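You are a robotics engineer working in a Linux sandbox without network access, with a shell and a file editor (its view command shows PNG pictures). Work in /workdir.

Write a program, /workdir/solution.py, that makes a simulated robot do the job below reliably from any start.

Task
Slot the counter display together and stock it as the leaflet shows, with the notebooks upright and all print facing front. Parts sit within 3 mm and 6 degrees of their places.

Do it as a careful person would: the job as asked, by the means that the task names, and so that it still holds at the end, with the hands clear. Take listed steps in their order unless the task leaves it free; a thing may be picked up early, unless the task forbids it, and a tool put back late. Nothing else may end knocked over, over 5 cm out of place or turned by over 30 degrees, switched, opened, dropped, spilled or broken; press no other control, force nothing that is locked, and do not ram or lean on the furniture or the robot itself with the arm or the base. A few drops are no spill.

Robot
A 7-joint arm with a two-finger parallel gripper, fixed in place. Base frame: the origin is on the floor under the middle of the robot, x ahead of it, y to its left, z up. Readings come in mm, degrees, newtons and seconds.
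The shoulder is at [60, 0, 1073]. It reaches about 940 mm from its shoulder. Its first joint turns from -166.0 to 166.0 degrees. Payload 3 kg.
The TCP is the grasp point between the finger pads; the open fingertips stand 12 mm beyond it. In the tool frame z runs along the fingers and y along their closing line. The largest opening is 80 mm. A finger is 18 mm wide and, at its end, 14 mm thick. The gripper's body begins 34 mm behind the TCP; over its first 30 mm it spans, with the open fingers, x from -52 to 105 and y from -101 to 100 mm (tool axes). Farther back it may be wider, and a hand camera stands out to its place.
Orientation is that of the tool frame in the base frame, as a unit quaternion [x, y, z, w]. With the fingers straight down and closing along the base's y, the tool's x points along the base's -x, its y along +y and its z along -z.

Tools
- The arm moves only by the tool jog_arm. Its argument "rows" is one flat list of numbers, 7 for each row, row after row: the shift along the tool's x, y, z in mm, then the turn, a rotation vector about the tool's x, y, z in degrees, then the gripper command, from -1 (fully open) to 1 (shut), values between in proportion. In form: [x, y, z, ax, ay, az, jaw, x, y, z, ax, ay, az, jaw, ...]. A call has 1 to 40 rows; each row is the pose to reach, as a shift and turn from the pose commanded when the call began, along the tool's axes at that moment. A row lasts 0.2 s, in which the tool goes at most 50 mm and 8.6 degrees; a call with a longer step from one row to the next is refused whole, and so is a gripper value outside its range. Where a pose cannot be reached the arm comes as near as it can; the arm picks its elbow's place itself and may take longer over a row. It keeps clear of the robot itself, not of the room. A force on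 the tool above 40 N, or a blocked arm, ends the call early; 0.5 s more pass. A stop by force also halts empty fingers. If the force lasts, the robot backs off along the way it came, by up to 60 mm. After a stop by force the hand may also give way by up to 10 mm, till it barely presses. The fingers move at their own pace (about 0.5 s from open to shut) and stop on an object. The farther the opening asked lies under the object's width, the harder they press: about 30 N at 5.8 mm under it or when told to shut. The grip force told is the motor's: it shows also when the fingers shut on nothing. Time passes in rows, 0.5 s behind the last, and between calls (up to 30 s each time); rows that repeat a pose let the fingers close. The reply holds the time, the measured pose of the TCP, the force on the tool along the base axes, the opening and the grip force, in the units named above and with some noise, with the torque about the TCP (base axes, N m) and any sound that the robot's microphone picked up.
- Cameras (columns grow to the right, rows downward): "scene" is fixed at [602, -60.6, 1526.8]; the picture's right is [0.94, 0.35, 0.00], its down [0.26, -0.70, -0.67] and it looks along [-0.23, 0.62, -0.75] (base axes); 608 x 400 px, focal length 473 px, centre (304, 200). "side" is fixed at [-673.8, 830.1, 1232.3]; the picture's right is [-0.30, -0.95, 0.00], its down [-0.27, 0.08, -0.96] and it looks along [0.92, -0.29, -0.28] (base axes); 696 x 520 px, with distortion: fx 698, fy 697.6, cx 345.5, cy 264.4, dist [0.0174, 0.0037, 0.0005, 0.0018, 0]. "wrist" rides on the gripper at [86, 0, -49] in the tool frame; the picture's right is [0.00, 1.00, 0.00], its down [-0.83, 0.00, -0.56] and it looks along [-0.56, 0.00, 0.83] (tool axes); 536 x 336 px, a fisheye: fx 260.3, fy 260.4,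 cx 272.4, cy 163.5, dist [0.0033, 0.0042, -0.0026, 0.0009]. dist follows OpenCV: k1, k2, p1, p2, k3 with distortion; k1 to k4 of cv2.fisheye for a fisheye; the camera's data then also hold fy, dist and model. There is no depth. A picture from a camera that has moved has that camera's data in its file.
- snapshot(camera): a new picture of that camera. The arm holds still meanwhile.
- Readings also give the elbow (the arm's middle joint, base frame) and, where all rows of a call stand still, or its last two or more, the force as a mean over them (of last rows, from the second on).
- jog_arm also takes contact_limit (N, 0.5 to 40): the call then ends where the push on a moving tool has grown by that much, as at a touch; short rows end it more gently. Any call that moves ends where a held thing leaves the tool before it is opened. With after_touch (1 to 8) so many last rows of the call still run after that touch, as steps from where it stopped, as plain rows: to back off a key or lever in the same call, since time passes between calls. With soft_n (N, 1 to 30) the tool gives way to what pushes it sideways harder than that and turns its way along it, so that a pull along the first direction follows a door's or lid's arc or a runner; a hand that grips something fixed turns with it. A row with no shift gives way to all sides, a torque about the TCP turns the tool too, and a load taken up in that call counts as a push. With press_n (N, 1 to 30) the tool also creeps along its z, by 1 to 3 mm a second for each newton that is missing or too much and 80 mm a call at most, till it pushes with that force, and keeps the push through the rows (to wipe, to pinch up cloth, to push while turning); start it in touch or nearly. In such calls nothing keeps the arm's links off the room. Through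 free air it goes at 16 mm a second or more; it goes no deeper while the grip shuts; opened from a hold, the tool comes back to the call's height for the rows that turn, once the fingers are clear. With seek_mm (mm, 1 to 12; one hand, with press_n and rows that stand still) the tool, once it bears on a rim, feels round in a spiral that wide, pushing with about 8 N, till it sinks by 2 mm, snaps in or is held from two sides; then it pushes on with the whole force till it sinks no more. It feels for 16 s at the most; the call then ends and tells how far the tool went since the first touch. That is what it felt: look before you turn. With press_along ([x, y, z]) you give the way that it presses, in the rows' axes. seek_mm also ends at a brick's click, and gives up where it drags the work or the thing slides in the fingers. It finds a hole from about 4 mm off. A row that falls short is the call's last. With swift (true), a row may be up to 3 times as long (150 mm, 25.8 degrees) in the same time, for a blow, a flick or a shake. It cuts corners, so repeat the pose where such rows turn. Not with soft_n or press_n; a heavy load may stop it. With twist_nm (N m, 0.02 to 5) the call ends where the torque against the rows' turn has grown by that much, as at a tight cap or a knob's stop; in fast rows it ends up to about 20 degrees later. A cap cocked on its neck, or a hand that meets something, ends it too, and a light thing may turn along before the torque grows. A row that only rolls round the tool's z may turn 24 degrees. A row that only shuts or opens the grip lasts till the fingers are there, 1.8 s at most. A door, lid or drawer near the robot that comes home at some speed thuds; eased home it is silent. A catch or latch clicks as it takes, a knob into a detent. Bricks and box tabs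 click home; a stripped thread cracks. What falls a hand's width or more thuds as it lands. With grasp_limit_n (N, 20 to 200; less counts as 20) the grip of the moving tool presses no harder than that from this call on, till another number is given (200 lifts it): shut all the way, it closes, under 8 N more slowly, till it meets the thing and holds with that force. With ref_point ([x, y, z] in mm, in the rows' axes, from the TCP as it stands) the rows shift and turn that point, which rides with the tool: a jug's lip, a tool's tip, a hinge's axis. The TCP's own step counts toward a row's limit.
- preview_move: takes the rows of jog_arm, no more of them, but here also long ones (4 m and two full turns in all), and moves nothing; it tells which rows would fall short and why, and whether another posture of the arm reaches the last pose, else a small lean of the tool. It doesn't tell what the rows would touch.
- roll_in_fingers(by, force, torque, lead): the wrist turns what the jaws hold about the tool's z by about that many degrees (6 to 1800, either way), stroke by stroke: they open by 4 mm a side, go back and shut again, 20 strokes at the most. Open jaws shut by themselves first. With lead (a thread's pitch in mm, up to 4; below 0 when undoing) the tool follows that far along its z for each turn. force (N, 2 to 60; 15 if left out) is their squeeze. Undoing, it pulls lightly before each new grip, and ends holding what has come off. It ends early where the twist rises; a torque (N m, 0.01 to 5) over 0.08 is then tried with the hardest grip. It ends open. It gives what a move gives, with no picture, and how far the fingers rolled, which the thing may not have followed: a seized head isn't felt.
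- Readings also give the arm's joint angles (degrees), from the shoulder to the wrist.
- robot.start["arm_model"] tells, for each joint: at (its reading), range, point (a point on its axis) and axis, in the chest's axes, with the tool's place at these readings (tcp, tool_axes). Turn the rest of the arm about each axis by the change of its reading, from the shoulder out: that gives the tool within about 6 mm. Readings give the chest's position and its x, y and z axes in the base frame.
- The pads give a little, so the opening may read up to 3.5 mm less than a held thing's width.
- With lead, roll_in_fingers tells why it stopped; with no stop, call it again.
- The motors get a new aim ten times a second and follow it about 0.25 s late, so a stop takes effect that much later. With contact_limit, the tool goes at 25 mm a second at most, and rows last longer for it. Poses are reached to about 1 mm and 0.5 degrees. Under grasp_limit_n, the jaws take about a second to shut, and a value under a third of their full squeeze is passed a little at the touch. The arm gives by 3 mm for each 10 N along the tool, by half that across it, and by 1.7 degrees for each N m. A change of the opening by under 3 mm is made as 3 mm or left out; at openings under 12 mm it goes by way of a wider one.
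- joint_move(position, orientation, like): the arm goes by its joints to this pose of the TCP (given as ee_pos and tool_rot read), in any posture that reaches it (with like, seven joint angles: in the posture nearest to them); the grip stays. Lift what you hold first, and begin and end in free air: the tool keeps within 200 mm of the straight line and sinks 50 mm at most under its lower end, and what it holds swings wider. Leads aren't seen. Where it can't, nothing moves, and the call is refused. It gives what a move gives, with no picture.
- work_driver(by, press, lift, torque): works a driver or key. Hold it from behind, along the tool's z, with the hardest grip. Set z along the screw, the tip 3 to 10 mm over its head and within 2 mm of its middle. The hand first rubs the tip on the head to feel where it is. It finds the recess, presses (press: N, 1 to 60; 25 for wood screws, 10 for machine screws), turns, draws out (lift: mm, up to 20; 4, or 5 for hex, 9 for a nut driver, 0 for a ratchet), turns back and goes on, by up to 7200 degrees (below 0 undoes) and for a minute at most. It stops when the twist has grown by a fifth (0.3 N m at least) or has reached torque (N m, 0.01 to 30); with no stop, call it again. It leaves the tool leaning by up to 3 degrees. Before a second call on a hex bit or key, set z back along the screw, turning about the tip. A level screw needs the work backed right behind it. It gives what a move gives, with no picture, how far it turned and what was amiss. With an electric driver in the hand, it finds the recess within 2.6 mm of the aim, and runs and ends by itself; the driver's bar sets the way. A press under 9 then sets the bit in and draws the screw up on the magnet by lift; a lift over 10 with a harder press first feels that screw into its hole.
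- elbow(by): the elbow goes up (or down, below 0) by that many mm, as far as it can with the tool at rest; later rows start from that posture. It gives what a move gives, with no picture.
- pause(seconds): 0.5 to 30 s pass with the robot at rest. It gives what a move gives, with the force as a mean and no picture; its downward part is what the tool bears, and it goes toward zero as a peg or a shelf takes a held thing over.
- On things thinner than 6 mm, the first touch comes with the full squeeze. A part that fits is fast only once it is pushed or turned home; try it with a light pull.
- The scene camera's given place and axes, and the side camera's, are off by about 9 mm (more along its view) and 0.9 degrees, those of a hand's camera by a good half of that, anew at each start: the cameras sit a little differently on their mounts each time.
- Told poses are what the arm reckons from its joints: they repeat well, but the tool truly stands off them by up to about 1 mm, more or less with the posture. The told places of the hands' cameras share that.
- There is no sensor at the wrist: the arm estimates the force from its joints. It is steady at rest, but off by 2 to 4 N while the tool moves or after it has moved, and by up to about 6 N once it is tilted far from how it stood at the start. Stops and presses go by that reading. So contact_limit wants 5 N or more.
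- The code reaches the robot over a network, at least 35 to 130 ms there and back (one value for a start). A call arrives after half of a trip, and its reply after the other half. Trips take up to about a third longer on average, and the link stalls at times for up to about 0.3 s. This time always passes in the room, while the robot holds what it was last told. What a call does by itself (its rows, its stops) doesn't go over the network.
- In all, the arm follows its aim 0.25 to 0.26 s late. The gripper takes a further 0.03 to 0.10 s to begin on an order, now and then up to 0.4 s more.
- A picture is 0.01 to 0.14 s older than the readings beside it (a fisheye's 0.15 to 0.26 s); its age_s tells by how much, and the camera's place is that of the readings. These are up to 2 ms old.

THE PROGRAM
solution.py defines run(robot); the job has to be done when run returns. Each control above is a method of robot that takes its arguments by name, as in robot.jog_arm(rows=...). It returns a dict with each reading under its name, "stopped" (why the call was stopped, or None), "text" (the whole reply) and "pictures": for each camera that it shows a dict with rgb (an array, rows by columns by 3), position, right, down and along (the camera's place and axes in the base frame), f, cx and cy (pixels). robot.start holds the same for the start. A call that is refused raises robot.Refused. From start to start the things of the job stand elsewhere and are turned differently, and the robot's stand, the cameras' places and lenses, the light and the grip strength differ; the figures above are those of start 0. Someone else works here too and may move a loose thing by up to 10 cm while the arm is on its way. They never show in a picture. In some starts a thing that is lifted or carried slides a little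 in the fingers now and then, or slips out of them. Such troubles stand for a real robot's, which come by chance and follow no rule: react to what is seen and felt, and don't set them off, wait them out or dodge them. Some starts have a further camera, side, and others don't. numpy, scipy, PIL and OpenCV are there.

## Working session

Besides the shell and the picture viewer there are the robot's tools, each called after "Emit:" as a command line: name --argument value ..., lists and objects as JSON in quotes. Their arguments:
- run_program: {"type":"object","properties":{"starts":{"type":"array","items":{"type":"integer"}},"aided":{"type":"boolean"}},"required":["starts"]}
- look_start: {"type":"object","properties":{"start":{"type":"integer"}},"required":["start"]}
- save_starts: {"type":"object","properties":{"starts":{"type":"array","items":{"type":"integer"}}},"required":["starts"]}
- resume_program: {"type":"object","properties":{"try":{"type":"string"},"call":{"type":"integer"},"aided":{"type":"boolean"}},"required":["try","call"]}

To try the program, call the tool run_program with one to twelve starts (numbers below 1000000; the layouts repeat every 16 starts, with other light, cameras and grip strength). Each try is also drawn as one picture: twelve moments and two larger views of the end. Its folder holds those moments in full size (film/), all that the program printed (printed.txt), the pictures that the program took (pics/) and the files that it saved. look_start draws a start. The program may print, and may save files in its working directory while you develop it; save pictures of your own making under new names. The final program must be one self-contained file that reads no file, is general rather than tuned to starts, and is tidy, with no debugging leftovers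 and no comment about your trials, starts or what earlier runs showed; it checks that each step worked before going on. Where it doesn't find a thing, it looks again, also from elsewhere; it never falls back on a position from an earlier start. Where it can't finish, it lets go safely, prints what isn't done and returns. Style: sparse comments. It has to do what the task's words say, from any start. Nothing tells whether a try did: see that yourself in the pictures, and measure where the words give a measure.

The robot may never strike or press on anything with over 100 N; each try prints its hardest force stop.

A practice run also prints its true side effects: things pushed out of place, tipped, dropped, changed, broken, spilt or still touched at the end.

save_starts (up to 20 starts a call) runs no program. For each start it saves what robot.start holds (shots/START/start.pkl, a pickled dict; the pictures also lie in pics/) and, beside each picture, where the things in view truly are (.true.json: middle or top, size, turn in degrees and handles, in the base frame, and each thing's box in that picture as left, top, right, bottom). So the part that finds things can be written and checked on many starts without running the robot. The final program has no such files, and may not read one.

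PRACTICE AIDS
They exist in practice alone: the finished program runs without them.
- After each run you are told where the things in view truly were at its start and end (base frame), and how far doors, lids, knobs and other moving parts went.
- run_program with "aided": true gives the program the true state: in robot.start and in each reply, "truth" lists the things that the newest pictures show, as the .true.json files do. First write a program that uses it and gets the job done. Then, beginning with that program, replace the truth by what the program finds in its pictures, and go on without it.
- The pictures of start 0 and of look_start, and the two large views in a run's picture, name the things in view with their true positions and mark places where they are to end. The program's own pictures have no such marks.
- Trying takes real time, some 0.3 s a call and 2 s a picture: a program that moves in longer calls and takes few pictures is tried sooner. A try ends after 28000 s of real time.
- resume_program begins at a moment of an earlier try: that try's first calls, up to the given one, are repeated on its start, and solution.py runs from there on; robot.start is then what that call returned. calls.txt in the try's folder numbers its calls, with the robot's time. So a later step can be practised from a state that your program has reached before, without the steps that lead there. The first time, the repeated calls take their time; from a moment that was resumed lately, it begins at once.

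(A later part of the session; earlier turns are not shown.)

```bash
cd /workdir/dev; cat p1_geo.py p4_arm.py
```

```text
"""Slots the counter display together and stocks it, guided by the wrist camera.

Lengths are mm and angles degrees. A part's own frame has x along its width, y through
its thickness (print faces -y) and z up from its foot.
"""
import contextlib
import functools
import itertools

import cv2
import numpy as np
from scipy.ndimage import gaussian_filter1d
from scipy.spatial import ConvexHull, cKDTree
from scipy.spatial.transform import Rotation

TABLE = 740.0
SHOULDER = np.array([60.0, 0.0, 1073.0])

# Colours as they look beside the table's, which gives the white balance.
COLOURS = {
    "table": (110, 114, 126), "plinth": (190, 172, 160), "slot": (55, 47, 43), "face": (205, 165, 124),
    "edge": (116, 86, 66), "holder": (86, 63, 50), "orange": (245, 155, 70), "post": (185, 143, 113),
    "green": (72, 145, 100), "blue": (70, 92, 168), "red": (172, 46, 84), "black": (60, 56, 61),
    "pages": (190, 174, 178), "paper": (225, 205, 198), "pad": (60, 57, 58), "finger": (190, 182, 184),
}
MATERIALS = list(COLOURS)
PALETTE = np.array(list(COLOURS.values()), np.float32)


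# ---------------------------------------------------------------- poses

def pose(shift=(0, 0, 0), turn=(0, 0, 0)):
    m = np.eye(4)
    m[:3, :3] = Rotation.from_rotvec(np.asarray(turn, float), degrees=True).as_matrix()
    m[:3, 3] = shift
    return m


def standing(x, y, z, yaw=0.0):
    return pose((x, y, z), (0, 0, yaw))


def shifted(m, x=0.0, y=0.0, z=0.0):
    return pose((x, y, z)) @ m


def inverse(m):
    return np.linalg.inv(m)


def carry(m, points):
    return np.asarray(points, float) @ m[:3, :3].T + m[:3, 3]


def twist(m):
    return np.r_[m[:3, 3], Rotation.from_matrix(m[:3, :3]).as_rotvec(degrees=True)]


def heading(m):
    return np.degrees(np.arctan2(m[1, 0], m[0, 0]))


def bearing(p):
    return np.degrees(np.arctan2(p[1] - SHOULDER[1], p[0] - SHOULDER[0]))


def radius(p):
    return np.hypot(p[0] - SHOULDER[0], p[1] - SHOULDER[1])


def polar(azimuth, r, z):
    a = np.radians(azimuth)
    return np.array([SHOULDER[0] + r * np.cos(a), SHOULDER[1] + r * np.sin(a), z])


def wrap(angle):
    return (angle + 180) % 360 - 180


def unit(v):
    return v / (np.linalg.norm(v, axis=-1, keepdims=True) + 1e-9)


# ---------------------------------------------------------------- shapes

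class Solid:
    """A convex piece; its faces across y have one material, the others another."""
    PLANES = 14

    def __init__(self, corners, face, rim=None):
        self.corners = np.array(corners, float)
        equations = ConvexHull(self.corners).equations
        planes = equations[np.unique(equations.round(3) + 0.0, axis=0, return_index=True)[1]]
        on = np.abs(self.corners @ planes[:, :3].T + planes[:, 3]) < 1e-3
        self.edges = [(self.corners[i], self.corners[j])
                      for i, j in itertools.combinations(range(len(on)), 2) if (on[i] & on[j]).sum() > 1]
        self.planes = planes[np.arange(self.PLANES) % len(planes)]
        self.material = np.where(np.abs(self.planes[:, 1]) > 0.99, MATERIALS.index(face), MATERIALS.index(rim or face))


def plate(outline, y=(-2, 2), face="face", rim="edge"):
    return Solid([(x, side, z) for x, z in outline for side in y], face, rim)


def block(x, y, z, face, rim=None):
    return Solid(list(itertools.product(x, y, z)), face, rim)


def peg(x, y, rings, material, sides=12):
    turns = (np.arange(sides) + 0.5) * 2 * np.pi / sides
    return Solid([(x + r * np.cos(a), y + r * np.sin(a), z) for r, z in rings for a in turns], material)


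def mirrored(outline):
    return [[(side * x, z) for x, z in outline] for side in (-1, 1)]


SLOT_X, SLOT_Y, HOLE_X, HOLE_Y, PLINTH_TOP = 90.0, -13.0, 60.0, 32.0, 22.0
PITCH, GAP = 17.0, 2.25
POST_Y = 5.75
GROOVES = -90, -35, 25, 90


def plinth_shape():
    top = (PLINTH_TOP, PLINTH_TOP + 0.02)
    solids = [block((-112, 112), (-55, 55), (0, PLINTH_TOP), "plinth")]
    for s in (-1, 1):
        solids += [block((s * 5, s * 84), (-9.5, 0.5), (PLINTH_TOP, 52), "plinth"),
                   block((s * SLOT_X - 2.3, s * SLOT_X + 2.3), (SLOT_Y - 25.3, SLOT_Y + 25.3), top, "slot"),
                   peg(s * HOLE_X, HOLE_Y, [(4.3, z) for z in top], "slot")]
    return solids


def side_shape():
    a, b = PITCH - GAP, PITCH + GAP
    return [plate(outline) for outline in (
        [(-23.5, 0), (23.5, 0), (25, 1.5), (25, 14), (-25, 14), (-25, 1.5)],
        [(-34, 14), (34, 14), (34, 34), (-34, 34)],
        [(-34, 34), (-b, 34), (-b, 68), (-b - 1, 72.6), (-34, 52)],
        [(-a, 34), (-GAP, 34), (-GAP, 93), (-GAP - 1, 98), (1 - a, 82.4), (-a, 76)],
        [(GAP, 34), (a, 34), (a, 113), (a - 1, 118), (10, 118), (GAP + 1, 107.9), (GAP, 102)],
        [(b, 34), (34, 34), (34, 118), (b + 1, 118), (b, 113)])]


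def cross_shape(height):
    a, b = SLOT_X - GAP, SLOT_X + GAP
    outlines = [[(1 - a, 0), (a - 1, 0), (a, 4), (a, 20), (-a, 20), (-a, 4)],
                [(-104, 20), (104, 20), (104, 36), (-104, 36)]]
    outlines += mirrored([(b + 1, 0), (104, 0), (104, 20), (b, 20), (b, 4)])
    outlines += mirrored([(GAP, 36), (104, 36), (104, height - 5), (99, height), (GAP + 1, height), (GAP, height - 4)])
    return [plate(outline) for outline in outlines]


def divider_shape():
    a, b = PITCH - GAP, PITCH + GAP
    outlines = [[(-30, 16), (30, 16), (30, 105), (0, 105), (-30, 40)]]
    outlines += mirrored([(b + 1, 0), (30, 0), (30, 16), (b, 16), (b, 4)])
    outlines += mirrored([(GAP + 1, 0), (a - 1, 0), (a, 4), (a, 16), (GAP, 16), (GAP, 4)])
    return [plate(outline) for outline in outlines]


def notebook_shape(colour):
    layers = ((-4.05, -3.7), colour), ((-3.7, 3.7), "pages"), ((3.7, 4.05), colour)
    return [block((-34.5, 40.3), y, (0, 127), material) for y, material in layers]


def header_shape():
    solids = [block((-95, 95), (-2 - POST_Y, 2 - POST_Y), (178, 244), "orange")]
    for x in (-HOLE_X, HOLE_X):
        solids += [peg(x, 0, [(3.9, 4), (3.9, 214)], "post", 8), peg(x, 0, [(2, 0), (3.9, 4)], "post", 8)]
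    return solids


def holder_shape(widths):
    solids = [block((-112, 112), (-110, 110), (0, 8), "holder")]
    for y, width in zip(GROOVES, widths):
        solids += [block((-108, 108), (y + s * width / 2, y + s * (width / 2 + 8)), (8, 24), "holder") for s in (-1, 1)]
    return solids


def leaflet_shape():
    lean = pose(turn=(-30, 0, 0))
    return [Solid(carry(lean, list(itertools.product((-213, 213), (0, 3), (0, 305)))), "paper")]


def finger_shape(opening):
    solids, g = [], opening / 2
    for s in (-1, 1):
        shank = ((8.1, -6), (15, -6), (18, -21), (27, -21), (18, -40), (27, -40))
        solids += [block((-8.45, 8.45), (s * g, s * (g + 9.4)), (-5.95, 9.45), "pad"),
                   block((-8.45, 8.45), (s * (g + 9.4), s * (g + 14)), (-5.95, 9.45), "finger"),
                   Solid([(x, s * (g + y), z) for x in (-8.45, 8.45) for y, z in shank[:4]], "finger"),
                   Solid([(x, s * (g + y), z) for x in (-10, 10) for y, z in shank[2:]], "finger")]
    return solids


class Body:
    """A rigid thing, posed in its parent's frame. It may stand off its rest pose by about play."""

    def __init__(self, name, solids, parent=None, rest=None, play=(0.6, 0.3, 0.2, 1.5, 0.2, 0.2)):
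        self.name, self.play, self.colour = name, play, MATERIALS[solids[0].material[np.abs(solids[0].planes[:, 1]).argmax()]]
        self.put(parent, rest)
        self.reshape(solids)

    def put(self, parent, rest):
        self.parent, self.rest, self.local = parent, rest, rest

    def reshape(self, solids):
        self.solids = solids
        self.planes = np.array([s.planes for s in solids])
        self.material = np.array([s.material for s in solids])
        self.corners = np.vstack([s.corners for s in solids])
        self.middle = (self.corners.min(0) + self.corners.max(0)) / 2
        self.slab = self.corners  # what the fingers can hold
        self.edges = np.array([(a, b) for s in solids for a, b in s.edges if np.linalg.norm(b - a) > 1.5])
        self.skin = self.surface()

    def edge_points(self, eye, spacing, near):
        """Points along the edges with their directions, about spacing radians apart as seen from eye or from near."""
        a, b = self.edges[:, 0], self.edges[:, 1]
        eye = carry(inverse(self.world), eye)
        angle = np.minimum(np.linalg.norm(unit(a - eye) - unit(b - eye), axis=1), np.linalg.norm(a - b, axis=1) / near) / spacing
        count = np.where(angle > 0.3, np.ceil(angle).astype(int) + 1, 0)
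        edge = np.repeat(np.arange(len(a)), count)
        share = (np.arange(len(edge)) - (np.cumsum(count) - count)[edge] + 1) / (count[edge] + 1)
        return a[edge] + share[:, None] * (b - a)[edge], unit(b - a)[edge]

    def surface(self, spacing=7.0):
        points = []
        for solid in self.solids:
            for a, b, c in solid.corners[ConvexHull(solid.corners).simplices]:
                n, m = (int(np.linalg.norm(d - a) / spacing * 2) + 1 for d in (b, c))
                u, v = np.meshgrid(np.linspace(0, 1, n + 1), np.linspace(0, 1, m + 1))
                points.append((a + u[..., None] * (b - a) + v[..., None] * (c - a))[u + v < 1.001])
        points = np.vstack(points)
        return points[np.unique(np.floor(points / spacing), axis=0, return_index=True)[1]]

    @property
    def world(self):
        return self.local if self.parent is None else self.parent.world @ self.local

    def within(self, other):
        return self is other or (self.parent is not None and self.parent.within(other))


def cast(bodies, origin, rays):
    """Follows unit rays to the first surface: its distance, body, material and normal."""
    down = np.minimum(rays[:, 2], -1e-3)
    depth = (TABLE - origin[2]) / down
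    owner, material = np.full(len(rays), -1), np.zeros(len(rays), int)
    normal = np.tile([0.0, 0.0, 1.0], (len(rays), 1))
    for index, body in enumerate(bodies):
        m = body.world
        start, along = carry(inverse(m), origin), rays @ m[:3, :3] + 1e-12
        t0, t1 = (body.corners.min(0) - start) / along, (body.corners.max(0) - start) / along
        near = np.flatnonzero(np.maximum(np.minimum(t0, t1).max(1), 0) <= np.maximum(t0, t1).min(1))
        if not len(near):
            continue
        slope = np.einsum("ni,spi->nsp", along[near], body.planes[..., :3])
        t = -(body.planes[..., :3] @ start + body.planes[..., 3]) / slope
        entries = np.where(slope < 0, t, -np.inf)
        entry = entries.max(2)
        entry[(entry <= 0) | (entry > np.where(slope > 0, t, np.inf).min(2))] = np.inf
        solid, row = entry.argmin(1), np.arange(len(near))
        first = entry[row, solid] < depth[near]
        hit, solid, row = near[first], solid[first], row[first]
        face = entries[row, solid].argmax(1)
        depth[hit], owner[hit], material[hit] = entry[row, solid], index, body.material[solid, face]
        normal[hit] = body.planes[solid, face, :3] @ m[:3, :3].T
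    return depth, owner, material, normal


class Scene:
    """What is known of the work place."""

    def __init__(self):
        self.plinth = Body("plinth", plinth_shape())
        self.book_holder = Body("book holder", holder_shape((4.8, 4.8, 9.6, 9.6)))
        self.board_holder = Body("board holder", holder_shape((4.8, 4.8, 4.8)) + [block((-80, 80), (75.5, 105), (8, 40), "holder")])
        self.leaflet = Body("leaflet", leaflet_shape())
        self.hand, self.opening, self.table = Body("hand", finger_shape(0)), -1, None
        books, boards = self.book_holder, self.board_holder
        self.sides = [Body("side board", side_shape(), books, standing(x, -90, 8)) for x in (-58, 58)]
        self.divider = Body("divider", divider_shape(), books, standing(0, -35, 8))
        self.notebooks = [Body(colour + " notebook", notebook_shape(colour), books, standing(x, y, 8), (1.5, 1, 0.2, 1.5, 0.2, 1))
                          for colour, x, y in (("green", -57, 25), ("blue", 57, 25), ("black", -57, 90), ("red", 57, 90))]
        self.boards = [Body(name + " cross board", cross_shape(height), boards, standing(0, y, 8))
                       for name, height, y in (("low", 48, -90), ("medium", 74, -35), ("tall", 100, 25))]
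        self.header = Body("header", header_shape(), boards, standing(0, 90, 8), (1, 1, 1, 1.5, 0.3, 0.5))
        self.header.slab = self.header.solids[0].corners
        for book in self.notebooks:
            book.slab = block((-40.3, 40.3), (-4.05, 4.05), (0, 127), "pages").corners
        self.parts = self.sides + self.boards + [self.divider] + self.notebooks + [self.header]
        self.bases = [self.plinth, books, boards, self.leaflet]

    def set_hand(self, where, opening):
        if opening != self.opening:
            self.hand.reshape(finger_shape(opening))
            out = np.abs(self.hand.edges[..., 1]).max(1) - opening / 2
            self.hand.edges = self.hand.edges[(out > 1) & (out < 10)]  # only the pads' outer edges are sharp
            self.opening = opening
        self.hand.local = where

    def known(self):
        return [b for b in self.bases + self.parts + [self.hand]
                if b.local is not None and (b.parent is None or b.parent.local is not None)]

    def others(self, thing):
        return [b for b in self.known() if not (b.within(thing) or b.within(self.hand))]

    def group(self, base):
        return [b for b in self.bases + self.parts if b.within(base)]


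# ---------------------------------------------------------------- moving

DOWN = np.diag([-1.0, 1, -1, 1])
STRETCH = 706.0
SLACK = 30.0  # room kept under a carried part, in case it slides down in the fingers
HAND_BOXES = np.array([
    [(-28, -101, -107), (28, 101, -34)],   # body
    [(-55, -25, -85), (-28, 25, -45)],
    [(75, -18, -82), (113, 18, -44)],      # camera
    [(28, -15, -95), (95, 15, -68)],
    [(-48, -90, -165), (48, 90, -107)],    # last link
], float)
FINGER_BOXES = np.array([[(-9, 0, -6), (9, 14, 12)], [(-9, 8, -21), (9, 21, -6)], [(-10, 16, -40), (10, 27, -21)]], float)
FINGERTIP = 12.2


class Trouble(Exception):
    """A step went wrong; it may be tried again."""


class Lost(Exception):
    """A part is beyond help."""


def pointing_down(position, yaw, lean=0.0):
    """A hand pose whose camera looks towards yaw; lean swings the fingers that way."""
    return standing(*position, yaw) @ pose(turn=(0, -lean, 0)) @ DOWN


def coordinates(hand):
    """Azimuth, radius, height, yaw from the azimuth, and tilt: smooth to move in for this arm."""
    axis = np.cross((0, 0, -1), hand[:3, 2])
    tilt = unit(axis) * np.degrees(np.arctan2(np.linalg.norm(axis), -hand[2, 2]))
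    yaw, azimuth = heading(pose(turn=-tilt) @ hand @ DOWN), bearing(hand[:3, 3])
    return np.r_[azimuth, radius(hand[:3, 3]), hand[2, 3], wrap(yaw - azimuth - 45) + 45,
                 carry(standing(0, 0, 0, -yaw), tilt)[:2]]


def from_coordinates(c):
    return standing(*polar(*c[:3]), c[0] + c[3]) @ pose(turn=(c[4], c[5], 0)) @ DOWN


def between(start, goal, step, eased=False):
    """Poses from start (left out) to goal, at most step mm or a fifth as many degrees apart."""
    a, b = coordinates(start), coordinates(goal)
    d = b - a
    length = np.linalg.norm([np.radians(d[0]) * max(a[1], b[1]), d[1], d[2]])
    count = max(1, int(np.ceil(max(length / step, np.linalg.norm([d[0] + d[3], d[4], d[5]]) * 5 / step))))
    speeds = np.r_[0.3, 0.7, np.ones(count - 2), 0.7, 0.3] if eased and count > 2 else np.ones(count)
    return [from_coordinates(a + d * share) for share in np.cumsum(speeds) / speeds.sum()]


def links(hand):
    """Where the flange, wrist and elbow would be with the elbow up."""
    axis = hand[:3, 2]
    flange = hand[:3, 3] - 207 * axis
    forearm = flange - SHOULDER
    for _ in range(3):
        wrist = flange - 88 * unit(forearm - forearm @ axis * axis)
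        span, way = np.linalg.norm(wrist - SHOULDER), unit(wrist - SHOULDER)
        along = (327 ** 2 - 393 ** 2 + span ** 2) / (2 * span)
        elbow = SHOULDER + along * way + np.sqrt(max(327 ** 2 - along ** 2, 0)) * unit((0, 0, 1) - way[2] * way)
        forearm = wrist - elbow
    return flange, wrist, elbow


def in_reach(hand):
    flange, wrist, _ = links(hand)
    x, y, _ = (wrist - flange) @ hand[:3, :3]
    turns = wrap(np.degrees(np.arctan2(y, x)) - 45), coordinates(hand)[3] - 45
    outward = np.degrees(np.arcsin(hand[:2, 2] @ unit((flange - SHOULDER)[:2])))  # the wrist bends back only a little
    return np.linalg.norm(wrist - SHOULDER) < STRETCH and np.abs(turns).max() < 154 and radius(flange) > 190 + 6 * outward


def pulled_in(hand):
    """The pose, drawn towards the robot as far as the arm's length asks."""
    c = coordinates(hand)
    while np.linalg.norm(links(from_coordinates(c))[1] - SHOULDER) > STRETCH - 12 and c[1] > 300:
        c[1] -= 2
    return from_coordinates(c)


def crossing(start, goal):
    """A way through the free air above the things that stays within reach."""
    return [pulled_in(hand) for hand in between(start, goal, 38, eased=True)]


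def box_distance(points, lo, hi):
    out = np.maximum(lo - points, points - hi)
    return (np.linalg.norm(out.clip(0), axis=-1) + out.max(-1).clip(None, 0)).min(initial=99)


def lowest(frame, boxes):
    return frame[2, 3] + (boxes * frame[2, :3]).min(1).sum(1).min()


def finger_clearance(hand, opening, cloud):
    """How far the fingers stay from the points; they may touch the table."""
    points = carry(inverse(hand), cloud[np.linalg.norm(cloud - hand[:3, 3], axis=1) < 120])
    points[:, 1] = np.abs(points[:, 1]) - opening / 2
    tips = np.array([[(-9, -opening / 2 - 14, 0), (9, opening / 2 + 14, FINGERTIP)]])
    return min(box_distance(points[:, None], FINGER_BOXES[:, 0], FINGER_BOXES[:, 1]), 3 * (lowest(hand, tips) - TABLE + 2))


def clearance(hand, cloud, load=None):
    """How far the hand, the wrist and a load (body, pose in the hand) stay from the points and the table."""
    near = cloud[np.linalg.norm(cloud - hand[:3, 3], axis=1) < 380]
    gaps = [box_distance(carry(inverse(hand), near)[:, None], HAND_BOXES[:, 0], HAND_BOXES[:, 1])]
    for a, b in itertools.pairwise(links(hand)):
        along = ((near - a) @ (b - a) / ((b - a) @ (b - a))).clip(0, 1)
        gaps.append(np.linalg.norm(near - a - along[:, None] * (b - a), axis=1).min(initial=999) - 62)
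    gaps.append(lowest(hand, HAND_BOXES) - TABLE)
    gaps.append(min(links(hand)[0][2], links(hand)[1][2]) - 62 - TABLE)
    if load:
        body, local = load
        gaps.append(box_distance(carry(inverse(hand @ local), near), body.corners.min(0) - (0, 0, SLACK), body.corners.max(0)) + 4)
    return min(gaps)


def way_clearance(poses, cloud, load=None, enough=-99):
    least = 99
    for hand in [poses[0]] + [h for a, b in itertools.pairwise(poses) for h in between(a, b, 16)]:
        least = min(least, clearance(hand, cloud, load) if in_reach(hand) else -99)
        if least <= enough:
            break
    return least


def way_out(low, height, cloud, load=None):
    """The clearest way from a pose among the things up to the travelling height, and its clearance."""
    wanted = min(clearance(low, cloud, load) - 1, 18)
    best, best_gap = [low], -99
    sidesteps = [(0, 0)] + [(d, a) for d in (35, 70, 110) for a in range(0, 360, 45)]
    for distance, angle in sidesteps:
        a = np.radians(coordinates(low)[[0, 3]].sum() + angle)
        aside = shifted(low, distance * np.cos(a), distance * np.sin(a))
        top = pulled_in(shifted(aside, z=max(height - low[2, 3], 0)))
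        way = [low] + [aside] * (distance > 0) + [top]
        gap = way_clearance(way, cloud, load, best_gap + 3)
        if gap > best_gap + 3:
            best, best_gap = way, gap
        if best_gap >= wanted:
            break
    return best, best_gap


class Arm:
    def __init__(self, robot):
        self.robot, self.reading = robot, robot.start
        self.lens, self.fix, self.jaw = Lens(), np.eye(4), -1.0
        self.held = self.last_held = None
        self.mount = inverse(self.read_pose()) @ View(robot.start["pictures"]["wrist"], self.lens, None, 0).told

    def read_pose(self):
        m = pose(self.reading["ee_pos"])
        m[:3, :3] = Rotation.from_quat(self.reading["tool_rot"]).as_matrix()
        return m

    @property
    def pose(self):
        """The hand's pose, made to agree with the camera's in the last picture."""
        return self.read_pose() @ self.fix

    @property
    def opening(self):
        return self.reading["opening"]

    def look(self):
        view = View(self.robot.snapshot(camera="wrist")["pictures"]["wrist"], self.lens, None, self.opening)
        view.hand, view.read = view.told @ inverse(self.mount), self.read_pose()
        self.fix = inverse(view.read) @ view.hand
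        return view

    def follow(self, poses, openings=(), **options):
        """Runs through the poses, the last of them with the given openings; tells whether nothing stopped the arm."""
        jaws = [self.jaw] * (len(poses) - len(openings)) + [1 - opening / 40 for opening in openings]
        while poses:
            here = self.pose
            turned = [abs((coordinates(p) - coordinates(here))[[0, 3]].sum()) > 150 for p in poses[:39]]
            count = turned.index(True) if any(turned) else len(turned)
            rows = [np.r_[twist(inverse(here) @ p), jaw] for p, jaw in zip(poses[:count], jaws)]
            self.jaw, poses, jaws = jaws[count - 1], poses[count:], jaws[count:]
            self.reading = self.robot.jog_arm(rows=np.ravel(rows + rows[-1:]).tolist(), **options)
            stopped = self.reading["stopped"]
            if self.held and "left the tool" in (stopped or ""):
                self.grip(0)
            if self.held and self.opening < 1.5:
                part, self.held = self.held, None
                self.last_held = self.pose @ part.local
                part.put(None, None)
                raise Trouble(f"the {part.name} has slipped out of the fingers")
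            if stopped or "out of reach" in self.reading["text"]:
                note("stop", stopped or "out of reach", self.reading["ee_pos"], self.reading["wrist_force"])  #D
                return False
        return True

    def sweep(self, poses, openings=()):
        if not self.follow(poses, openings):
            raise Trouble(self.reading["stopped"] or "the arm fell short")

    def move(self, *goals, step=40):
        self.sweep([p for a, b in itertools.pairwise((self.pose,) + goals) for p in between(a, b, step, eased=True)])

    def feel(self, *goals, force=6, step=1.5):
        """Moves slowly until something is touched; tells whether the goal was reached without a touch."""
        way = [p for a, b in itertools.pairwise((self.pose,) + goals) for p in between(a, b, step)]
        return self.follow(way, contact_limit=force)

    def sound(self, goal):
        """Like feel, but a touch counts only if it is felt twice in the same place."""
        last = self.pose + np.inf
        while not self.feel(goal):
            if np.linalg.norm((self.pose - last)[:3, 3]) < 1.5:
                return False
            last = self.pose
        return True

    def raise_elbow(self):
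        if abs(self.reading["joint angles"][2]) > 35:
            self.reading = self.robot.elbow(by=300)
            note("elbow", self.reading["joint angles"])  #D

    def grip(self, opening):
        self.jaw = 1 - opening / 40
        self.reading = self.robot.jog_arm(rows=[0, 0, 0, 0, 0, 0, self.jaw] * 3)
```

```bash
cd /workdir/dev; cat p5_job.py
```

```text
# ---------------------------------------------------------------- handling the parts

CLEAR = TABLE + 285
FLAT = (5, 5, 0, 0, 0, 3)
UNSURE = (2, 1.5, 3, 2, 1.5, 1)
IN_PLANE = np.array([1, 0, 1, 0, 1, 0])
NARROW = (-85, 40, 310), (0, 0, 400), (85, 40, 310), (175, -20, 310)  # turn, distance back and height of the hand
WIDE = (-85, 85, 305), (0, 75, 305), (85, 85, 305), (175, 60, 305)

HALF_TURN = standing(0, 0, 0, 180)
LEAN = 12.0


class Step:
    """Where a part goes and how it may be held.

    Shifted by beside, its foot would land on something entry mm above the seat. mouth tells how it gets
    in: "slot" is a plain one, "stepped" has one wall higher than the other, others are chamfered.
    """

    def __init__(self, part, base, seat, entry, beside, grasps, mouth=None, turnable=False):
        self.part, self.base, self.seat, self.entry, self.beside = part, base, seat, entry, beside
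        self.grasps, self.mouth, self.hover = grasps, mouth, (*beside, entry + SLACK + 12)
        self.turns = [np.eye(4)] + [HALF_TURN] * turnable

    def leaning(self, side, shift, share=1.0):
        """The part's pose in the base when it leans, with the foot's lower edge shifted from the mouth."""
        toe = np.array([0, side * self.part.corners[:, 1].max(), 0])
        return self.seat @ pose(toe + shift + (0, 0, self.entry), (-side * share * LEAN, 0, 0)) @ pose(-toe)


def grasp(x, z, side, y=0.0, tilt=0.0):
    """The hand's pose in a part's frame, with the camera towards side * x."""
    return pointing_down((x, y, z), 90 + 90 * side, tilt)


def width(part, hold):
    """How wide the part is between the pads."""
    return np.ptp(carry(inverse(hold), part.slab)[:, 1])


def grasps_at(*places):
    return [grasp(x, z, side) for x, z in places for side in (1, -1)]


def leaflet_steps(scene):
    plinth, steps = scene.plinth, []
    for side, s in zip(scene.sides, (-1, 1)):
        steps.append(Step(side, plinth, standing(s * SLOT_X, SLOT_Y, 8, 90), 14, (0, -5.5 * s), grasps_at((8, 88), (14, 100)), "slot"))
    for board, y, entry, beside, z in zip(scene.boards, (-PITCH, 0, PITCH), (58.6, 84, 104), (-3, -3, 6), (42.5, 68.5, 88)):
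        steps.append(Step(board, plinth, standing(0, SLOT_Y + y, PLINTH_TOP), entry, (6, beside),
                          [grasp(30 * s, z, s) for s in (1, -1)], "stepped" if beside < 0 else None, turnable=True))
    steps[-1].grasps = [grasp(end * x, 87, side * end, tilt=side * tilt)
                        for x, tilt in ((30, 0), (40, 16), (30, 24), (62, 0)) for side in (1, -1) for end in (1, -1)]
    steps.append(Step(scene.divider, plinth, standing(0, SLOT_Y, 42, 90), 80, (7, 7), grasps_at((12, 96))))
    books = {book.name.split()[0]: book for book in scene.notebooks}
    for colour, x, row in (("green", 45, 0), ("red", -45, 0), ("blue", -45, 1), ("black", 45, 1)):
        seat = standing(x, SLOT_Y + PITCH * (row - 0.5), (PLINTH_TOP, 52)[row])
        steps.append(Step(books[colour], plinth, seat, (82, 74)[row], (np.sign(x) * 10, 3 * row), grasps_at((2, (100, 111)[row]), (2, 111))))
    steps.append(Step(scene.header, plinth, standing(0, HOLE_Y, 8), 14, (0, 10),
                      [grasp(x, 216, s, -POST_Y) for x in (0, 45, -45) for s in (1, -1)]))
    return steps


class Handler:
    """Finds the things and moves parts between the holders and the display."""

    def __init__(self, robot):
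        self.robot, self.arm, self.scene = robot, Arm(robot), Scene()
        self.steps = leaflet_steps(self.scene)
        self.homes = {part: (part.parent, part.rest) for part in self.scene.parts}
        self.homes[self.scene.boards[2]] = self.homes[self.scene.boards[0]]
        self.dragged, self.done, self.sure_hold = {}, [], True

    # ------------------------------------------------------------ looking

    def overview(self, azimuth, r=520):
        return self.look_from(pointing_down(polar(azimuth, r, max(TABLE + 390, self.height())), azimuth, -10))

    def look_from(self, hand):
        self.rise()
        self.arm.sweep(crossing(self.arm.pose, hand))
        self.arm.raise_elbow()
        return self.arm.look()

    def look_round(self, centre, stations=WIDE):
        """Pictures of a place on the table from all sides."""
        return [self.look_from(pointing_down(carry(standing(*centre[:2], TABLE, yaw), (-back, 0, z)), yaw, -8))
                for turn, back, z in stations for yaw in [bearing(centre) + turn]]

    def survey(self):
        scene, fixed = self.scene, self.robot.start["pictures"]["scene"]
        eye, along = np.array(fixed["position"]), np.array(fixed["along"])
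        middle = bearing(eye + along * (TABLE - eye[2]) / along[2])
        self.arm.grip(80)
        views = [self.overview(middle + turn) for turn in (30, 0, -30)]
        further = [(middle + turn, r) for turn, r in ((-60, 520), (60, 520), (15, 620), (-15, 420), (95, 520), (-95, 520))]
        for base in scene.bases:
            while not find(scene, views[-4:], base, calibrated=base is not scene.plinth):
                if further:
                    azimuth, r = further.pop(0)
                    views.append(self.overview(np.clip(azimuth, -150, 150), r))
                elif base is scene.leaflet:
                    break
                else:
                    raise Trouble(f"the {base.name} was not found")
            if base is scene.plinth:
                self.calibrate()
            note("found", base.name, twist(base.local)[[0, 1, 5]] if base.local is not None else None)  #D
        scene.table = table_top(scene, views)

    def calibrate(self):
        """Finds how the camera sits on the hand from pictures of the plinth and the fingers taken all round."""
        scene, arm, plinth = self.scene, self.arm, self.scene.plinth
        for _ in range(3):
            shots = self.look_round(plinth.world[:3, 3], NARROW)
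            error = np.mean([twist(inverse(v.read @ arm.mount) @ v.told) for v in shots], 0)
            arm.mount = arm.mount @ pose(error[:3], error[3:])
            for view in shots:
                view.hand = view.told @ inverse(arm.mount)
            freedom = {plinth: FLAT, arm.lens: MOUNT}
            refine(scene, shots, freedom, (8, 6, 4, 3, 2, 1))
            sets = refine(scene, shots, freedom, (5, 4, 3, 2, 1, 0.7), also=[scene.hand])
            note("lens", twist(arm.lens.local), [(e.support(plinth), e.support(scene.hand)) for e in sets])  #D
            if min(edges.support(plinth) for edges in sets) > 0.62:
                return
            arm.lens.local = np.eye(4)
            find(scene, shots[-1:], plinth, calibrated=False)
        raise Trouble("the plinth was lost from sight")

    def track(self, view, base, span=10, enough=0.58):
        """Updates the poses of a standing thing and its parts from a view; gives the edges if it was seen there."""
        group = self.scene.group(base)
        before = [body.local for body in group]
        fits = [(enough, None, before)]
        for reach in (0, span):
            if reach:
                search(self.scene, view, base, (reach, reach, 0, 0, 0, reach / 2))
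            edges, = refine(self.scene, [view], {body: FLAT if body is base else body.play for body in group}, (3, 2, 1, 0.7))
            note("track", base.name, twist(inverse(before[0]) @ base.local)[[0, 1, 5]], edges.support(), len(edges.uv), [edges.support(b) for b in edges.bodies])  #D
            fits.append((edges.support(), edges, [body.local for body in group]))
            for body, local in zip(group, before):
                body.local = local
            if fits[-1][0] > 0.72:
                break
        _, edges, best = max(fits, key=lambda fit: fit[0])
        for body, local in zip(group, best):
            body.local = local
        return edges

    def look_closely(self, base):
        if not self.track(self.arm.look(), base, 5, 0.48):
            raise Trouble(f"the {base.name} is not where it was")

    def locate(self, base):
        """Checks from above where a thing stands, and looks for it if it has been moved."""
        view = self.arm.look()
        if self.track(view, base):
            return
        note("trouble", "moved?", base.name)  #D
        if find(self.scene, [view], base):
            return
        centre = base.world[:3, 3]
        for turn, r in ((0, -90), (10, -150), (-10, -30)):
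            if find(self.scene, [self.overview(bearing(centre) + turn, min(radius(centre) + r, 660))], base):
                return
        raise Trouble(f"the {base.name} was not found")

    # ------------------------------------------------------------ ways

    def cloud(self, without=None, above=15):
        points = np.vstack([carry(b.world, b.skin) for b in self.scene.others(without)] + [np.zeros((0, 3))])
        return points[points[:, 2] > TABLE + above]

    def load(self):
        held = self.arm.held
        return held and (held, held.local)

    def height(self, load=None):
        """The hand's height for travelling above everything."""
        load = load or self.load()
        if not load:
            return CLEAR + 50
        hang = carry(load[1], load[0].corners)[:, 2].max()
        return max(CLEAR + 50, hang + (TABLE + 205 if load[0] is self.scene.header else CLEAR))

    def rise(self):
        here = self.arm.pose
        if here[2, 3] < self.height() - 15:
            way, gap = way_out(here, self.height(), self.cloud(), self.load())
            self.arm.move(*(way[1:] or [pulled_in(shifted(here, z=self.height() - here[2, 3]))]), step=30)

    def travel(self, goal):
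        """Goes to where the hand can come down to goal from. A part is carried no higher than it must be."""
        here, cloud, load, top = self.arm.pose, self.cloud(), self.load(), self.height()
        lowest = max(here[2, 3], goal[2, 3]) if load and self.scene.leaflet.local is not None else top
        for height in [*np.arange(lowest, top, 30), top]:
            up, down = (way_out(end, height, cloud, load)[0] for end in (here, goal))
            across = crossing(up[-1], down[-1])
            if way_clearance(up[-1:] + across, cloud, load, 7) > 7:
                break
        note("travel", height - TABLE, len(up), len(down))  #D
        self.arm.move(*up[1:], step=30)
        self.arm.sweep(across)
        if not load:
            self.arm.raise_elbow()

    def approach(self, base, goal):
        """Travels to base, checks where it stands and comes down to goal, given in its frame."""
        for _ in range(3):
            planned = base.world @ goal
            self.travel(planned)
            self.locate(base)
            if np.linalg.norm((base.world @ goal - planned)[:3, 3]) < 12 and np.linalg.norm((self.arm.pose - planned)[:2, 3]) < 200:
                break
        self.descend(base.world @ goal)

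    def descend(self, goal):
        way, gap = way_out(goal, self.arm.pose[2, 3], self.cloud(), self.load())
        note("way", len(way), gap)  #D
        if gap < -1:
            raise Trouble("there is no clear way down")
        self.arm.move(*way[::-1], step=25)

    def lift_for(self, part):
        """How far a part must be raised to be free of its holder."""
        return SLACK + (42 if part is self.scene.header else 25)

    def opening_for(self, part):
        return 18 if part in self.scene.notebooks else 13

    def above(self, part, hold):
        """The hand's pose, in the part's frame, with the fingertips just clear of its top."""
        return shifted(hold, z=part.corners[:, 2].max() - hold[2, 3] + 19)

    def reach_clearance(self, part, hold):
        cloud, clear = self.cloud(part), part.world @ self.above(part, hold)
        gap = way_clearance([part.world @ hold, clear], cloud)
        return min(gap, way_out(clear, self.height(), cloud)[1]) if gap > 0 else gap

    def pick_clearance(self, part, hold):
        cloud, hand, load = self.cloud(part), part.world @ hold, (part, inverse(hold))
        lifted = shifted(hand, z=self.lift_for(part))
        gap = min(way_clearance([hand, lifted], cloud), self.reach_clearance(part, hold))
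        return min(gap, way_out(lifted, self.height(load), cloud, load)[1]) if gap > 0 else gap

    def lean_side(self, step, hold):
        """The side that a part can best lean to as it enters its slot, and the room there."""
        cloud = self.cloud(step.part)
        sides = [np.sign(step.beside[1])] if step.base is self.scene.plinth else [1, -1]  # the riser is close on the inside
        return max((way_clearance([step.base.world @ step.leaning(side, (0, 0, -2)) @ hold], cloud), side) for side in sides)[::-1]

    def place_clearance(self, step, hold):
        cloud, load = self.cloud(step.part), (step.part, inverse(hold))
        hand, hover = step.base.world @ step.seat @ hold, step.base.world @ step.seat @ pose(step.hover) @ hold
        gap = way_clearance([hand, shifted(hand, z=step.entry), hover], cloud)
        if step.mouth == "slot":
            gap = min(gap, self.lean_side(step, hold)[1])
        return min(gap, way_out(hover, self.height(load), cloud, load)[1]) if gap > 0 else gap

    def choose(self, step):
        """The room at both ends with the first grasp that has enough, or else with the roomiest; and that grasp."""
        best = (-99, -99, None)
        for rank, hold in enumerate(step.grasps):
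            gap = self.pick_clearance(step.part, hold)
            if min(gap, 7) - 0.4 * rank > best[0] and gap > 0:
                gap = min(gap, max(self.place_clearance(step, turn @ hold) for turn in step.turns))
                best = max(best, (min(gap, 7) - 0.4 * rank, gap, hold), key=lambda option: option[0])
            if best[0] > 7 - 0.4 * (rank + 1):
                break
        note("choose", step.part.name, best[1], rank)  #D
        return best[1:]

    def choose_pull(self, step):
        """The room for drawing a board along its groove from under the header's sign, the grasp and the new pose."""
        board, best = step.part, (-99, None, None)
        start = board.local
        for end in (1, -1):
            goal = pose((end * 85 - start[0, 3], 0, 0)) @ start
            for (x, tilt), side in itertools.product(((85, 32), (87, 36), (88, 40)), (1, -1)):
                hold = grasp(end * x, 86, side * end, tilt=side * tilt)
                gap = self.reach_clearance(board, hold)
                board.local = goal
                if gap > max(best[0], 0):
                    ahead = carry(inverse(board.world), self.cloud(board)) * (end, 1, 1)
                    gap = min(gap, self.reach_clearance(board, hold), box_distance(ahead, (40, -2, 0), (104, 2, 100)) - 4)
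                if gap > max(best[0], 0):
                    best = max(best, (min(gap, self.choose(step)[0]), hold, goal), key=lambda option: option[0])
                board.local = start
                if best[0] > 3:
                    return best
        return best

    # ------------------------------------------------------------ handling

    def take(self, part, hold):
        """Takes a part that stands in a holder or in the display."""
        arm, base = self.arm, part.parent
        arm.grip(self.opening_for(part) + 6 * (base is not self.scene.plinth))
        self.approach(base, part.local @ self.above(part, hold))
        self.look_closely(base)
        note("part", offset(part))  #D
        arm.move(part.world @ self.above(part, hold), step=10)
        if not arm.feel(part.world @ hold, force=7, step=3):
            raise Trouble(f"the fingers met something at the {part.name}")
        self.close_on(part, hold)

    def close_on(self, part, hold):
        arm, opening = self.arm, self.arm.opening
        arm.grip(0)
        if arm.opening < 2 or not -4 < arm.opening - width(part, hold) < 2.5:
            note("missed", arm.opening)  #D
            arm.grip(opening)
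            raise Trouble(f"the {part.name} was missed")
        note("taken", twist(inverse(part.world) @ arm.pose @ inverse(hold)), arm.reading["grasp_force"], arm.reading["joint angles"])  #D
        taken = twist(inverse(hold) @ inverse(part.world) @ arm.pose) * IN_PLANE
        arm.held, self.sure_hold = part, part.parent is not None
        part.put(self.scene.hand, inverse(hold @ pose(taken[:3], taken[3:])))

    def aim(self, frame, foot):
        """The hand's pose that brings the held part's foot to a point in frame; a slight tilt is left as it is."""
        part, here = self.arm.held, self.arm.pose
        goal = frame @ inverse(part.local)
        if np.linalg.norm(twist(inverse(goal) @ here)[3:]) < 0.55:
            goal[:3, :3] = here[:3, :3]
        return shifted(goal, *(carry(frame, foot) - carry(goal, part.local[:3, 3])))

    def foot(self, frame):
        return carry(inverse(frame) @ self.arm.pose, self.arm.held.local[:3, 3])

    def correct_hold(self, step, frame):
        """Takes it that the held part rests beside the mouth; gives how far it has slid down in the fingers."""
        part, slide = self.arm.held, self.foot(frame)[2] - step.entry - 0.5
        note("slide", slide, self.arm.opening)  #D
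        part.put(part.parent, part.local @ pose((0, 0, -slide)))
        return slide

    def has_slid(self, step, frame):
        """Lowers the part beside the mouth: if it touches early, it hangs lower in the fingers than it did."""
        touched = not self.arm.sound(self.aim(frame, (*step.beside, step.entry + (4 if self.sure_hold else -6))))
        slide = self.correct_hold(step, frame) if touched else 0
        if self.foot(frame)[2] < step.entry + 2:
            self.arm.move(self.aim(frame, (*step.beside, step.entry + 4)), step=4)
        return slide > 3.5

    def toe_in(self, step, frame):
        """Sets the foot's edge into a plain slot with the part leaning, slides it to the wall and rights it."""
        arm, part, half = self.arm, step.part, step.part.corners[:, 1].max()
        side = self.lean_side(step, inverse(part.local))[0]
        for x, y in ((0, 0), (1.2, 0), (-1.2, 0), (0, 1), (0, -1), (2.4, 0.5), (-2.4, -0.5)):
            first, *rest = (step.base.world @ step.leaning(side, (x, y + side * across, z), share) @ inverse(part.local)
                            for across, z, share in ((-half, 4, 1), (-half, -2, 1), (4, -2.5, 1), (2, -5, 0), (1, -7, 0)))
            arm.move(first, step=8)
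            arm.feel(*rest[:2], force=10, step=1)
            arm.feel(*rest[2:], force=8, step=2.5)
            note("toe", (x, y), self.foot(frame), arm.reading["wrist_force"])  #D
            if self.foot(frame)[2] < step.entry - 4.5:
                return True
            if self.foot(frame)[2] > step.entry + 1.8:
                self.correct_hold(step, frame)
            arm.move(shifted(arm.pose, z=7), step=4)
        return False

    def enter(self, step, frame):
        """Brings the part from beside the mouth into it; tells whether that worked."""
        if step.mouth == "slot":
            return self.toe_in(step, frame)
        if step.mouth == "stepped":
            x, z = step.beside[0], step.entry
            self.arm.feel(*[self.aim(frame, foot) for foot in ((x, 1.3, z + 4), (x, 1.3, z - 3), (x, 0.3, z - 8), (x, 0.3, z - 24))], force=9)
            note("stepped", self.foot(frame), self.arm.reading["wrist_force"])  #D
            self.arm.feel(self.aim(frame, (0, 0, self.foot(frame)[2])))
        else:
            self.arm.move(self.aim(frame, (0, 0, step.entry + 4)), step=4)
        return True

    def probes(self, part, height):
        """The offsets at which to try again when a part sticks so high above its seat."""
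        if part is self.scene.header:
            grid = [(3 * i + 1.5 * (j % 2), 2.2 * j) for j in range(-2, 3) for i in range(-8, 9) if abs(i) < 4 or j == 0]
            return sorted(grid, key=lambda offset: np.hypot(offset[0], 1.5 * offset[1]))[1:]
        along = [(1.3 * s * k, 0) for k in range(1, 7) for s in (1, -1)]
        across = [(1.3 * i, 0.9 * j) for i, j in ((0, 1), (0, -1), (1, 1), (-1, -1), (1, -1), (-1, 1), (0, 2), (0, -2))]
        return along[:6] + across[:2] + along[6:] + across[2:] if height < 26 else across[:2] + along[:2] + across[2:] + along[2:]

    def push_home(self, step, frame):
        """Lowers the held part onto its seat, feeling round where it sticks; tells whether it got there."""
        arm, left, lowest = self.arm, [], np.inf
        centre = aside = self.foot(frame)[:2] * (step.mouth == "slot")
        while True:
            arm.feel(*[self.aim(frame, (*aside, z)) for z in (self.foot(frame)[2], -4)])
            foot = self.foot(frame)
            note("insert", aside, foot, twist(inverse(frame) @ arm.pose @ step.part.local)[3:], arm.reading["wrist_force"])  #D
            if foot[2] < (35 if step.base is self.scene.plinth and step.part in self.scene.notebooks else 4):
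                return True
            if foot[2] < lowest - 4:
                centre, lowest = foot[:2] if foot[2] < step.entry - 6 else aside, foot[2]
                left = self.probes(step.part, lowest)
            if not left:
                return False
            aside = centre + left.pop(0)
            arm.move(shifted(arm.pose, z=5), step=4)

    def place(self, step):
        arm, part, base = self.arm, step.part, step.base
        turn = max(step.turns, key=lambda turn: self.place_clearance(step, turn @ inverse(part.local)))
        part.put(part.parent, part.local @ turn)
        self.approach(base, step.seat @ pose(step.hover) @ inverse(part.local))
        self.look_closely(base)
        frame = base.world @ step.seat
        note("hover", twist(inverse(frame) @ part.world))  #D
        arm.move(self.aim(frame, step.hover), step=6)
        if self.has_slid(step, frame) and base is self.scene.plinth and part not in self.scene.notebooks + [self.scene.header]:
            trouble = f"the {part.name} has slid in the fingers"
        elif self.enter(step, frame) and self.push_home(step, frame):
            return self.release(base, step.seat)
        else:
            trouble = f"the {part.name} does not go in"
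        self.sure_hold = False
        arm.move(shifted(arm.pose, z=step.hover[2] - self.foot(frame)[2]), step=5)
        raise Trouble(trouble)

    def release(self, base, seat):
        arm, part = self.arm, self.arm.held
        hold, arm.held = inverse(part.local), None
        arm.grip(self.opening_for(part))
        part.put(base, seat)
        arm.move(shifted(arm.pose, z=max(self.above(part, hold)[2, 3] - hold[2, 3], 15) + 6), step=8)

    def look_at(self, part):
        """Takes a picture of a standing part's face from nearby."""
        arm, cloud, here = self.arm, self.cloud(), self.arm.pose
        front = -part.world[:3, 1]
        ways = [[here, shifted(here, z=up), shifted(here, *(side * 55 * front + (0, 0, up)))]
                for up in (25, 60, 100) for side in (1, -1)]
        way = next((w for w in ways if way_clearance(w, cloud, enough=8) > 8), None)
        if way:
            arm.move(*way[1:], step=25)
        else:
            self.rise()
        return arm.look()

    def is_home(self, step):
        """Whether a part is in its place in the display, either way round if it may be; it then belongs to the plinth."""
        local = inverse(step.base.world) @ step.part.world
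        for seat in (step.seat @ turn for turn in step.turns):
            off = twist(inverse(seat) @ local)
            if np.abs(off[:2]).max() < 4 and -6 < off[2] < 4 and np.linalg.norm(off[3:]) < 6:
                step.part.put(step.base, seat)
                step.part.local = local
                return True
        return False

    def is_seated(self, step, view):
        part = step.part
        part.local = part.rest
        if not self.track(view, step.base, 8, 0.48):
            return False
        search(self.scene, view, part, (2, 0, 6, 4, 0, 0))
        edges, = refine(self.scene, [view], {part: UNSURE}, (2, 1, 0.7))
        note("seated", offset(part), edges.support())  #D
        return edges.support() > 0.45 and self.is_home(step)

    def confirm(self, step):
        """Checks that a part that was let go sits in its place, looking from all sides if in doubt."""
        part = step.part
        if self.is_seated(step, self.look_at(part)):
            return
        note("trouble", "seated?")  #D
        if not any(self.is_seated(step, view) for view in self.look_round(part.world[:3, 3])):
            part.put(None, part.world)
            raise Trouble(f"the {part.name} is not in its place")

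    def handle(self, base, goal):
        """The hold, on the plinth's riser or a holder's rails, with most room for sliding it to goal; and that room."""
        if base is self.scene.plinth:
            holds = [grasp(x * side, 42, side, -4.5) for x in (-20, 20) for side in (1, -1)]
        else:
            holds = [grasp(x, 23, side, y) for y in (-90, -35) for x in (0, -70, 70) for side in (1, -1)]
        start, gaps = base.local, np.full(len(holds), 10.0)
        for base.local in (goal, start):
            cloud = self.cloud()
            for k, hold in enumerate(holds):
                hand = base.world @ hold
                gaps[k] = min(gaps[k], way_clearance([hand, shifted(hand, z=40)], cloud, enough=0))
                if gaps[k] > 0:
                    gaps[k] = min(gaps[k], way_out(shifted(hand, z=40), self.height(), cloud)[1])
        return holds[gaps.argmax()], gaps.max()

    def drag(self, base, goal):
        """Slides the plinth or a holder over the table."""
        arm, width = self.arm, 10 if base is self.scene.plinth else 21
        hold, gap = self.handle(base, goal)
        note("drag", base.name, (goal - base.local)[:2, 3], twist(hold), gap)  #D
        if gap < 1:
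            raise Trouble(f"there is no room to move the {base.name}")
        arm.grip(width + 15)
        self.approach(base, shifted(hold, z=40))
        self.look_closely(base)
        arm.move(base.world @ shifted(hold, z=26), step=10)
        try:
            if not arm.feel(base.world @ hold, force=7, step=3):
                raise Trouble(f"the fingers met something at the {base.name}")
            arm.grip(0)
            if not -4 < arm.opening - width < 2:
                raise Trouble(f"the {base.name} was missed")
            self.dragged.setdefault(base, base.local)
            hold = inverse(base.world) @ arm.pose
            arrived = arm.feel(goal @ hold, force=20, step=4)
            moved = arm.pose @ inverse(hold)
            base.local = standing(*moved[:2, 3], TABLE, heading(moved))
            note("drag", arrived, arm.reading["wrist_force"], arm.opening)  #D
        finally:
            arm.grip(width + 15)
            arm.move(shifted(arm.pose, z=40), step=10)

    def may_slide(self, base, goal):
        others = np.vstack([carry(b.world, b.skin) for b in self.scene.others(base)])
        others = others[others[:, 2] < TABLE + 140] * (1, 1, 0)
        size = base.corners.max(0) * (1, 1, 0) + (0, 0, 50)
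        gaps = [box_distance(carry(inverse(base.local + (goal - base.local) * share), others) * (1, 1, 0), -size, size)
                for share in (0, 0.3, 0.6, 1)]
        return min(gaps[1:]) > min(gaps[0], 6) and table_margin(self.scene.table, goal[:3, 3]) > 50

    def helpful_move(self, moves, works):
        """The first of the slides (thing, distance, turn from the way to the robot) after which works() holds."""
        for base, distance, turn in moves:
            start, a = base.local, np.radians(bearing(base.local[:3, 3]) + turn)
            short, goal = (shifted(start, -d * np.cos(a), -d * np.sin(a)) for d in (distance - 5, distance))
            free = self.may_slide(base, goal)
            for base.local in (short, goal):
                free = free and (base is not self.scene.plinth or self.leaves_room()) and works()
            base.local = start
            if free and self.handle(base, goal)[1] > 2:
                return base, goal

    def make_room(self, plan, step):
        """Gives what plan finds for the step, first sliding something out of the way or nearer if need be."""
        moves = list(itertools.product(filter(None, [step.part.parent]), range(25, 146, 20), (0, 25, -25, 50, -50)))
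        moves += itertools.product(self.scene.bases[:3], (25, 45, 70, 95, 120), range(0, 360, 30))
        moves.sort(key=lambda move: move[1] + 30 * (abs(wrap(move[2])) > 50))
        gap, *found = plan(step)
        move = gap < 1.5 and self.helpful_move(moves, lambda: plan(step)[0] > 1.5)
        if move:
            self.drag(*move)
            gap, *found = plan(step)
        if gap < 0:
            raise Trouble(f"there is no room to move the {step.part.name}")
        return found

    def leaves_room(self):
        """Whether the arm reaches all places in the display."""
        return all(any(in_reach(step.base.world @ step.seat @ pose((0, 0, z)) @ turn @ hold) for hold in step.grasps for turn in step.turns)
                   for step in self.steps if step.part not in self.done for z in (0, step.hover[2]))

    def transfer(self, step):
        self.take(step.part, *self.make_room(self.choose, step))
        self.arm.move(shifted(self.arm.pose, z=self.lift_for(step.part)), step=8)
        self.place(step)

    def draw_out(self, step):
        """Pulls the board under the header's sign along its groove, holding it aslant by an end."""
        board, holder = step.part, step.part.parent
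        hold, goal = self.make_room(self.choose_pull, step)
        start = board.local
        self.take(board, hold)
        self.arm.feel(pose(holder.world[:3, :3] @ (goal - start)[:3, 3]) @ self.arm.pose, force=12, step=4)
        self.release(holder, standing(self.foot(holder.world)[0], start[1, 3], 8))
```

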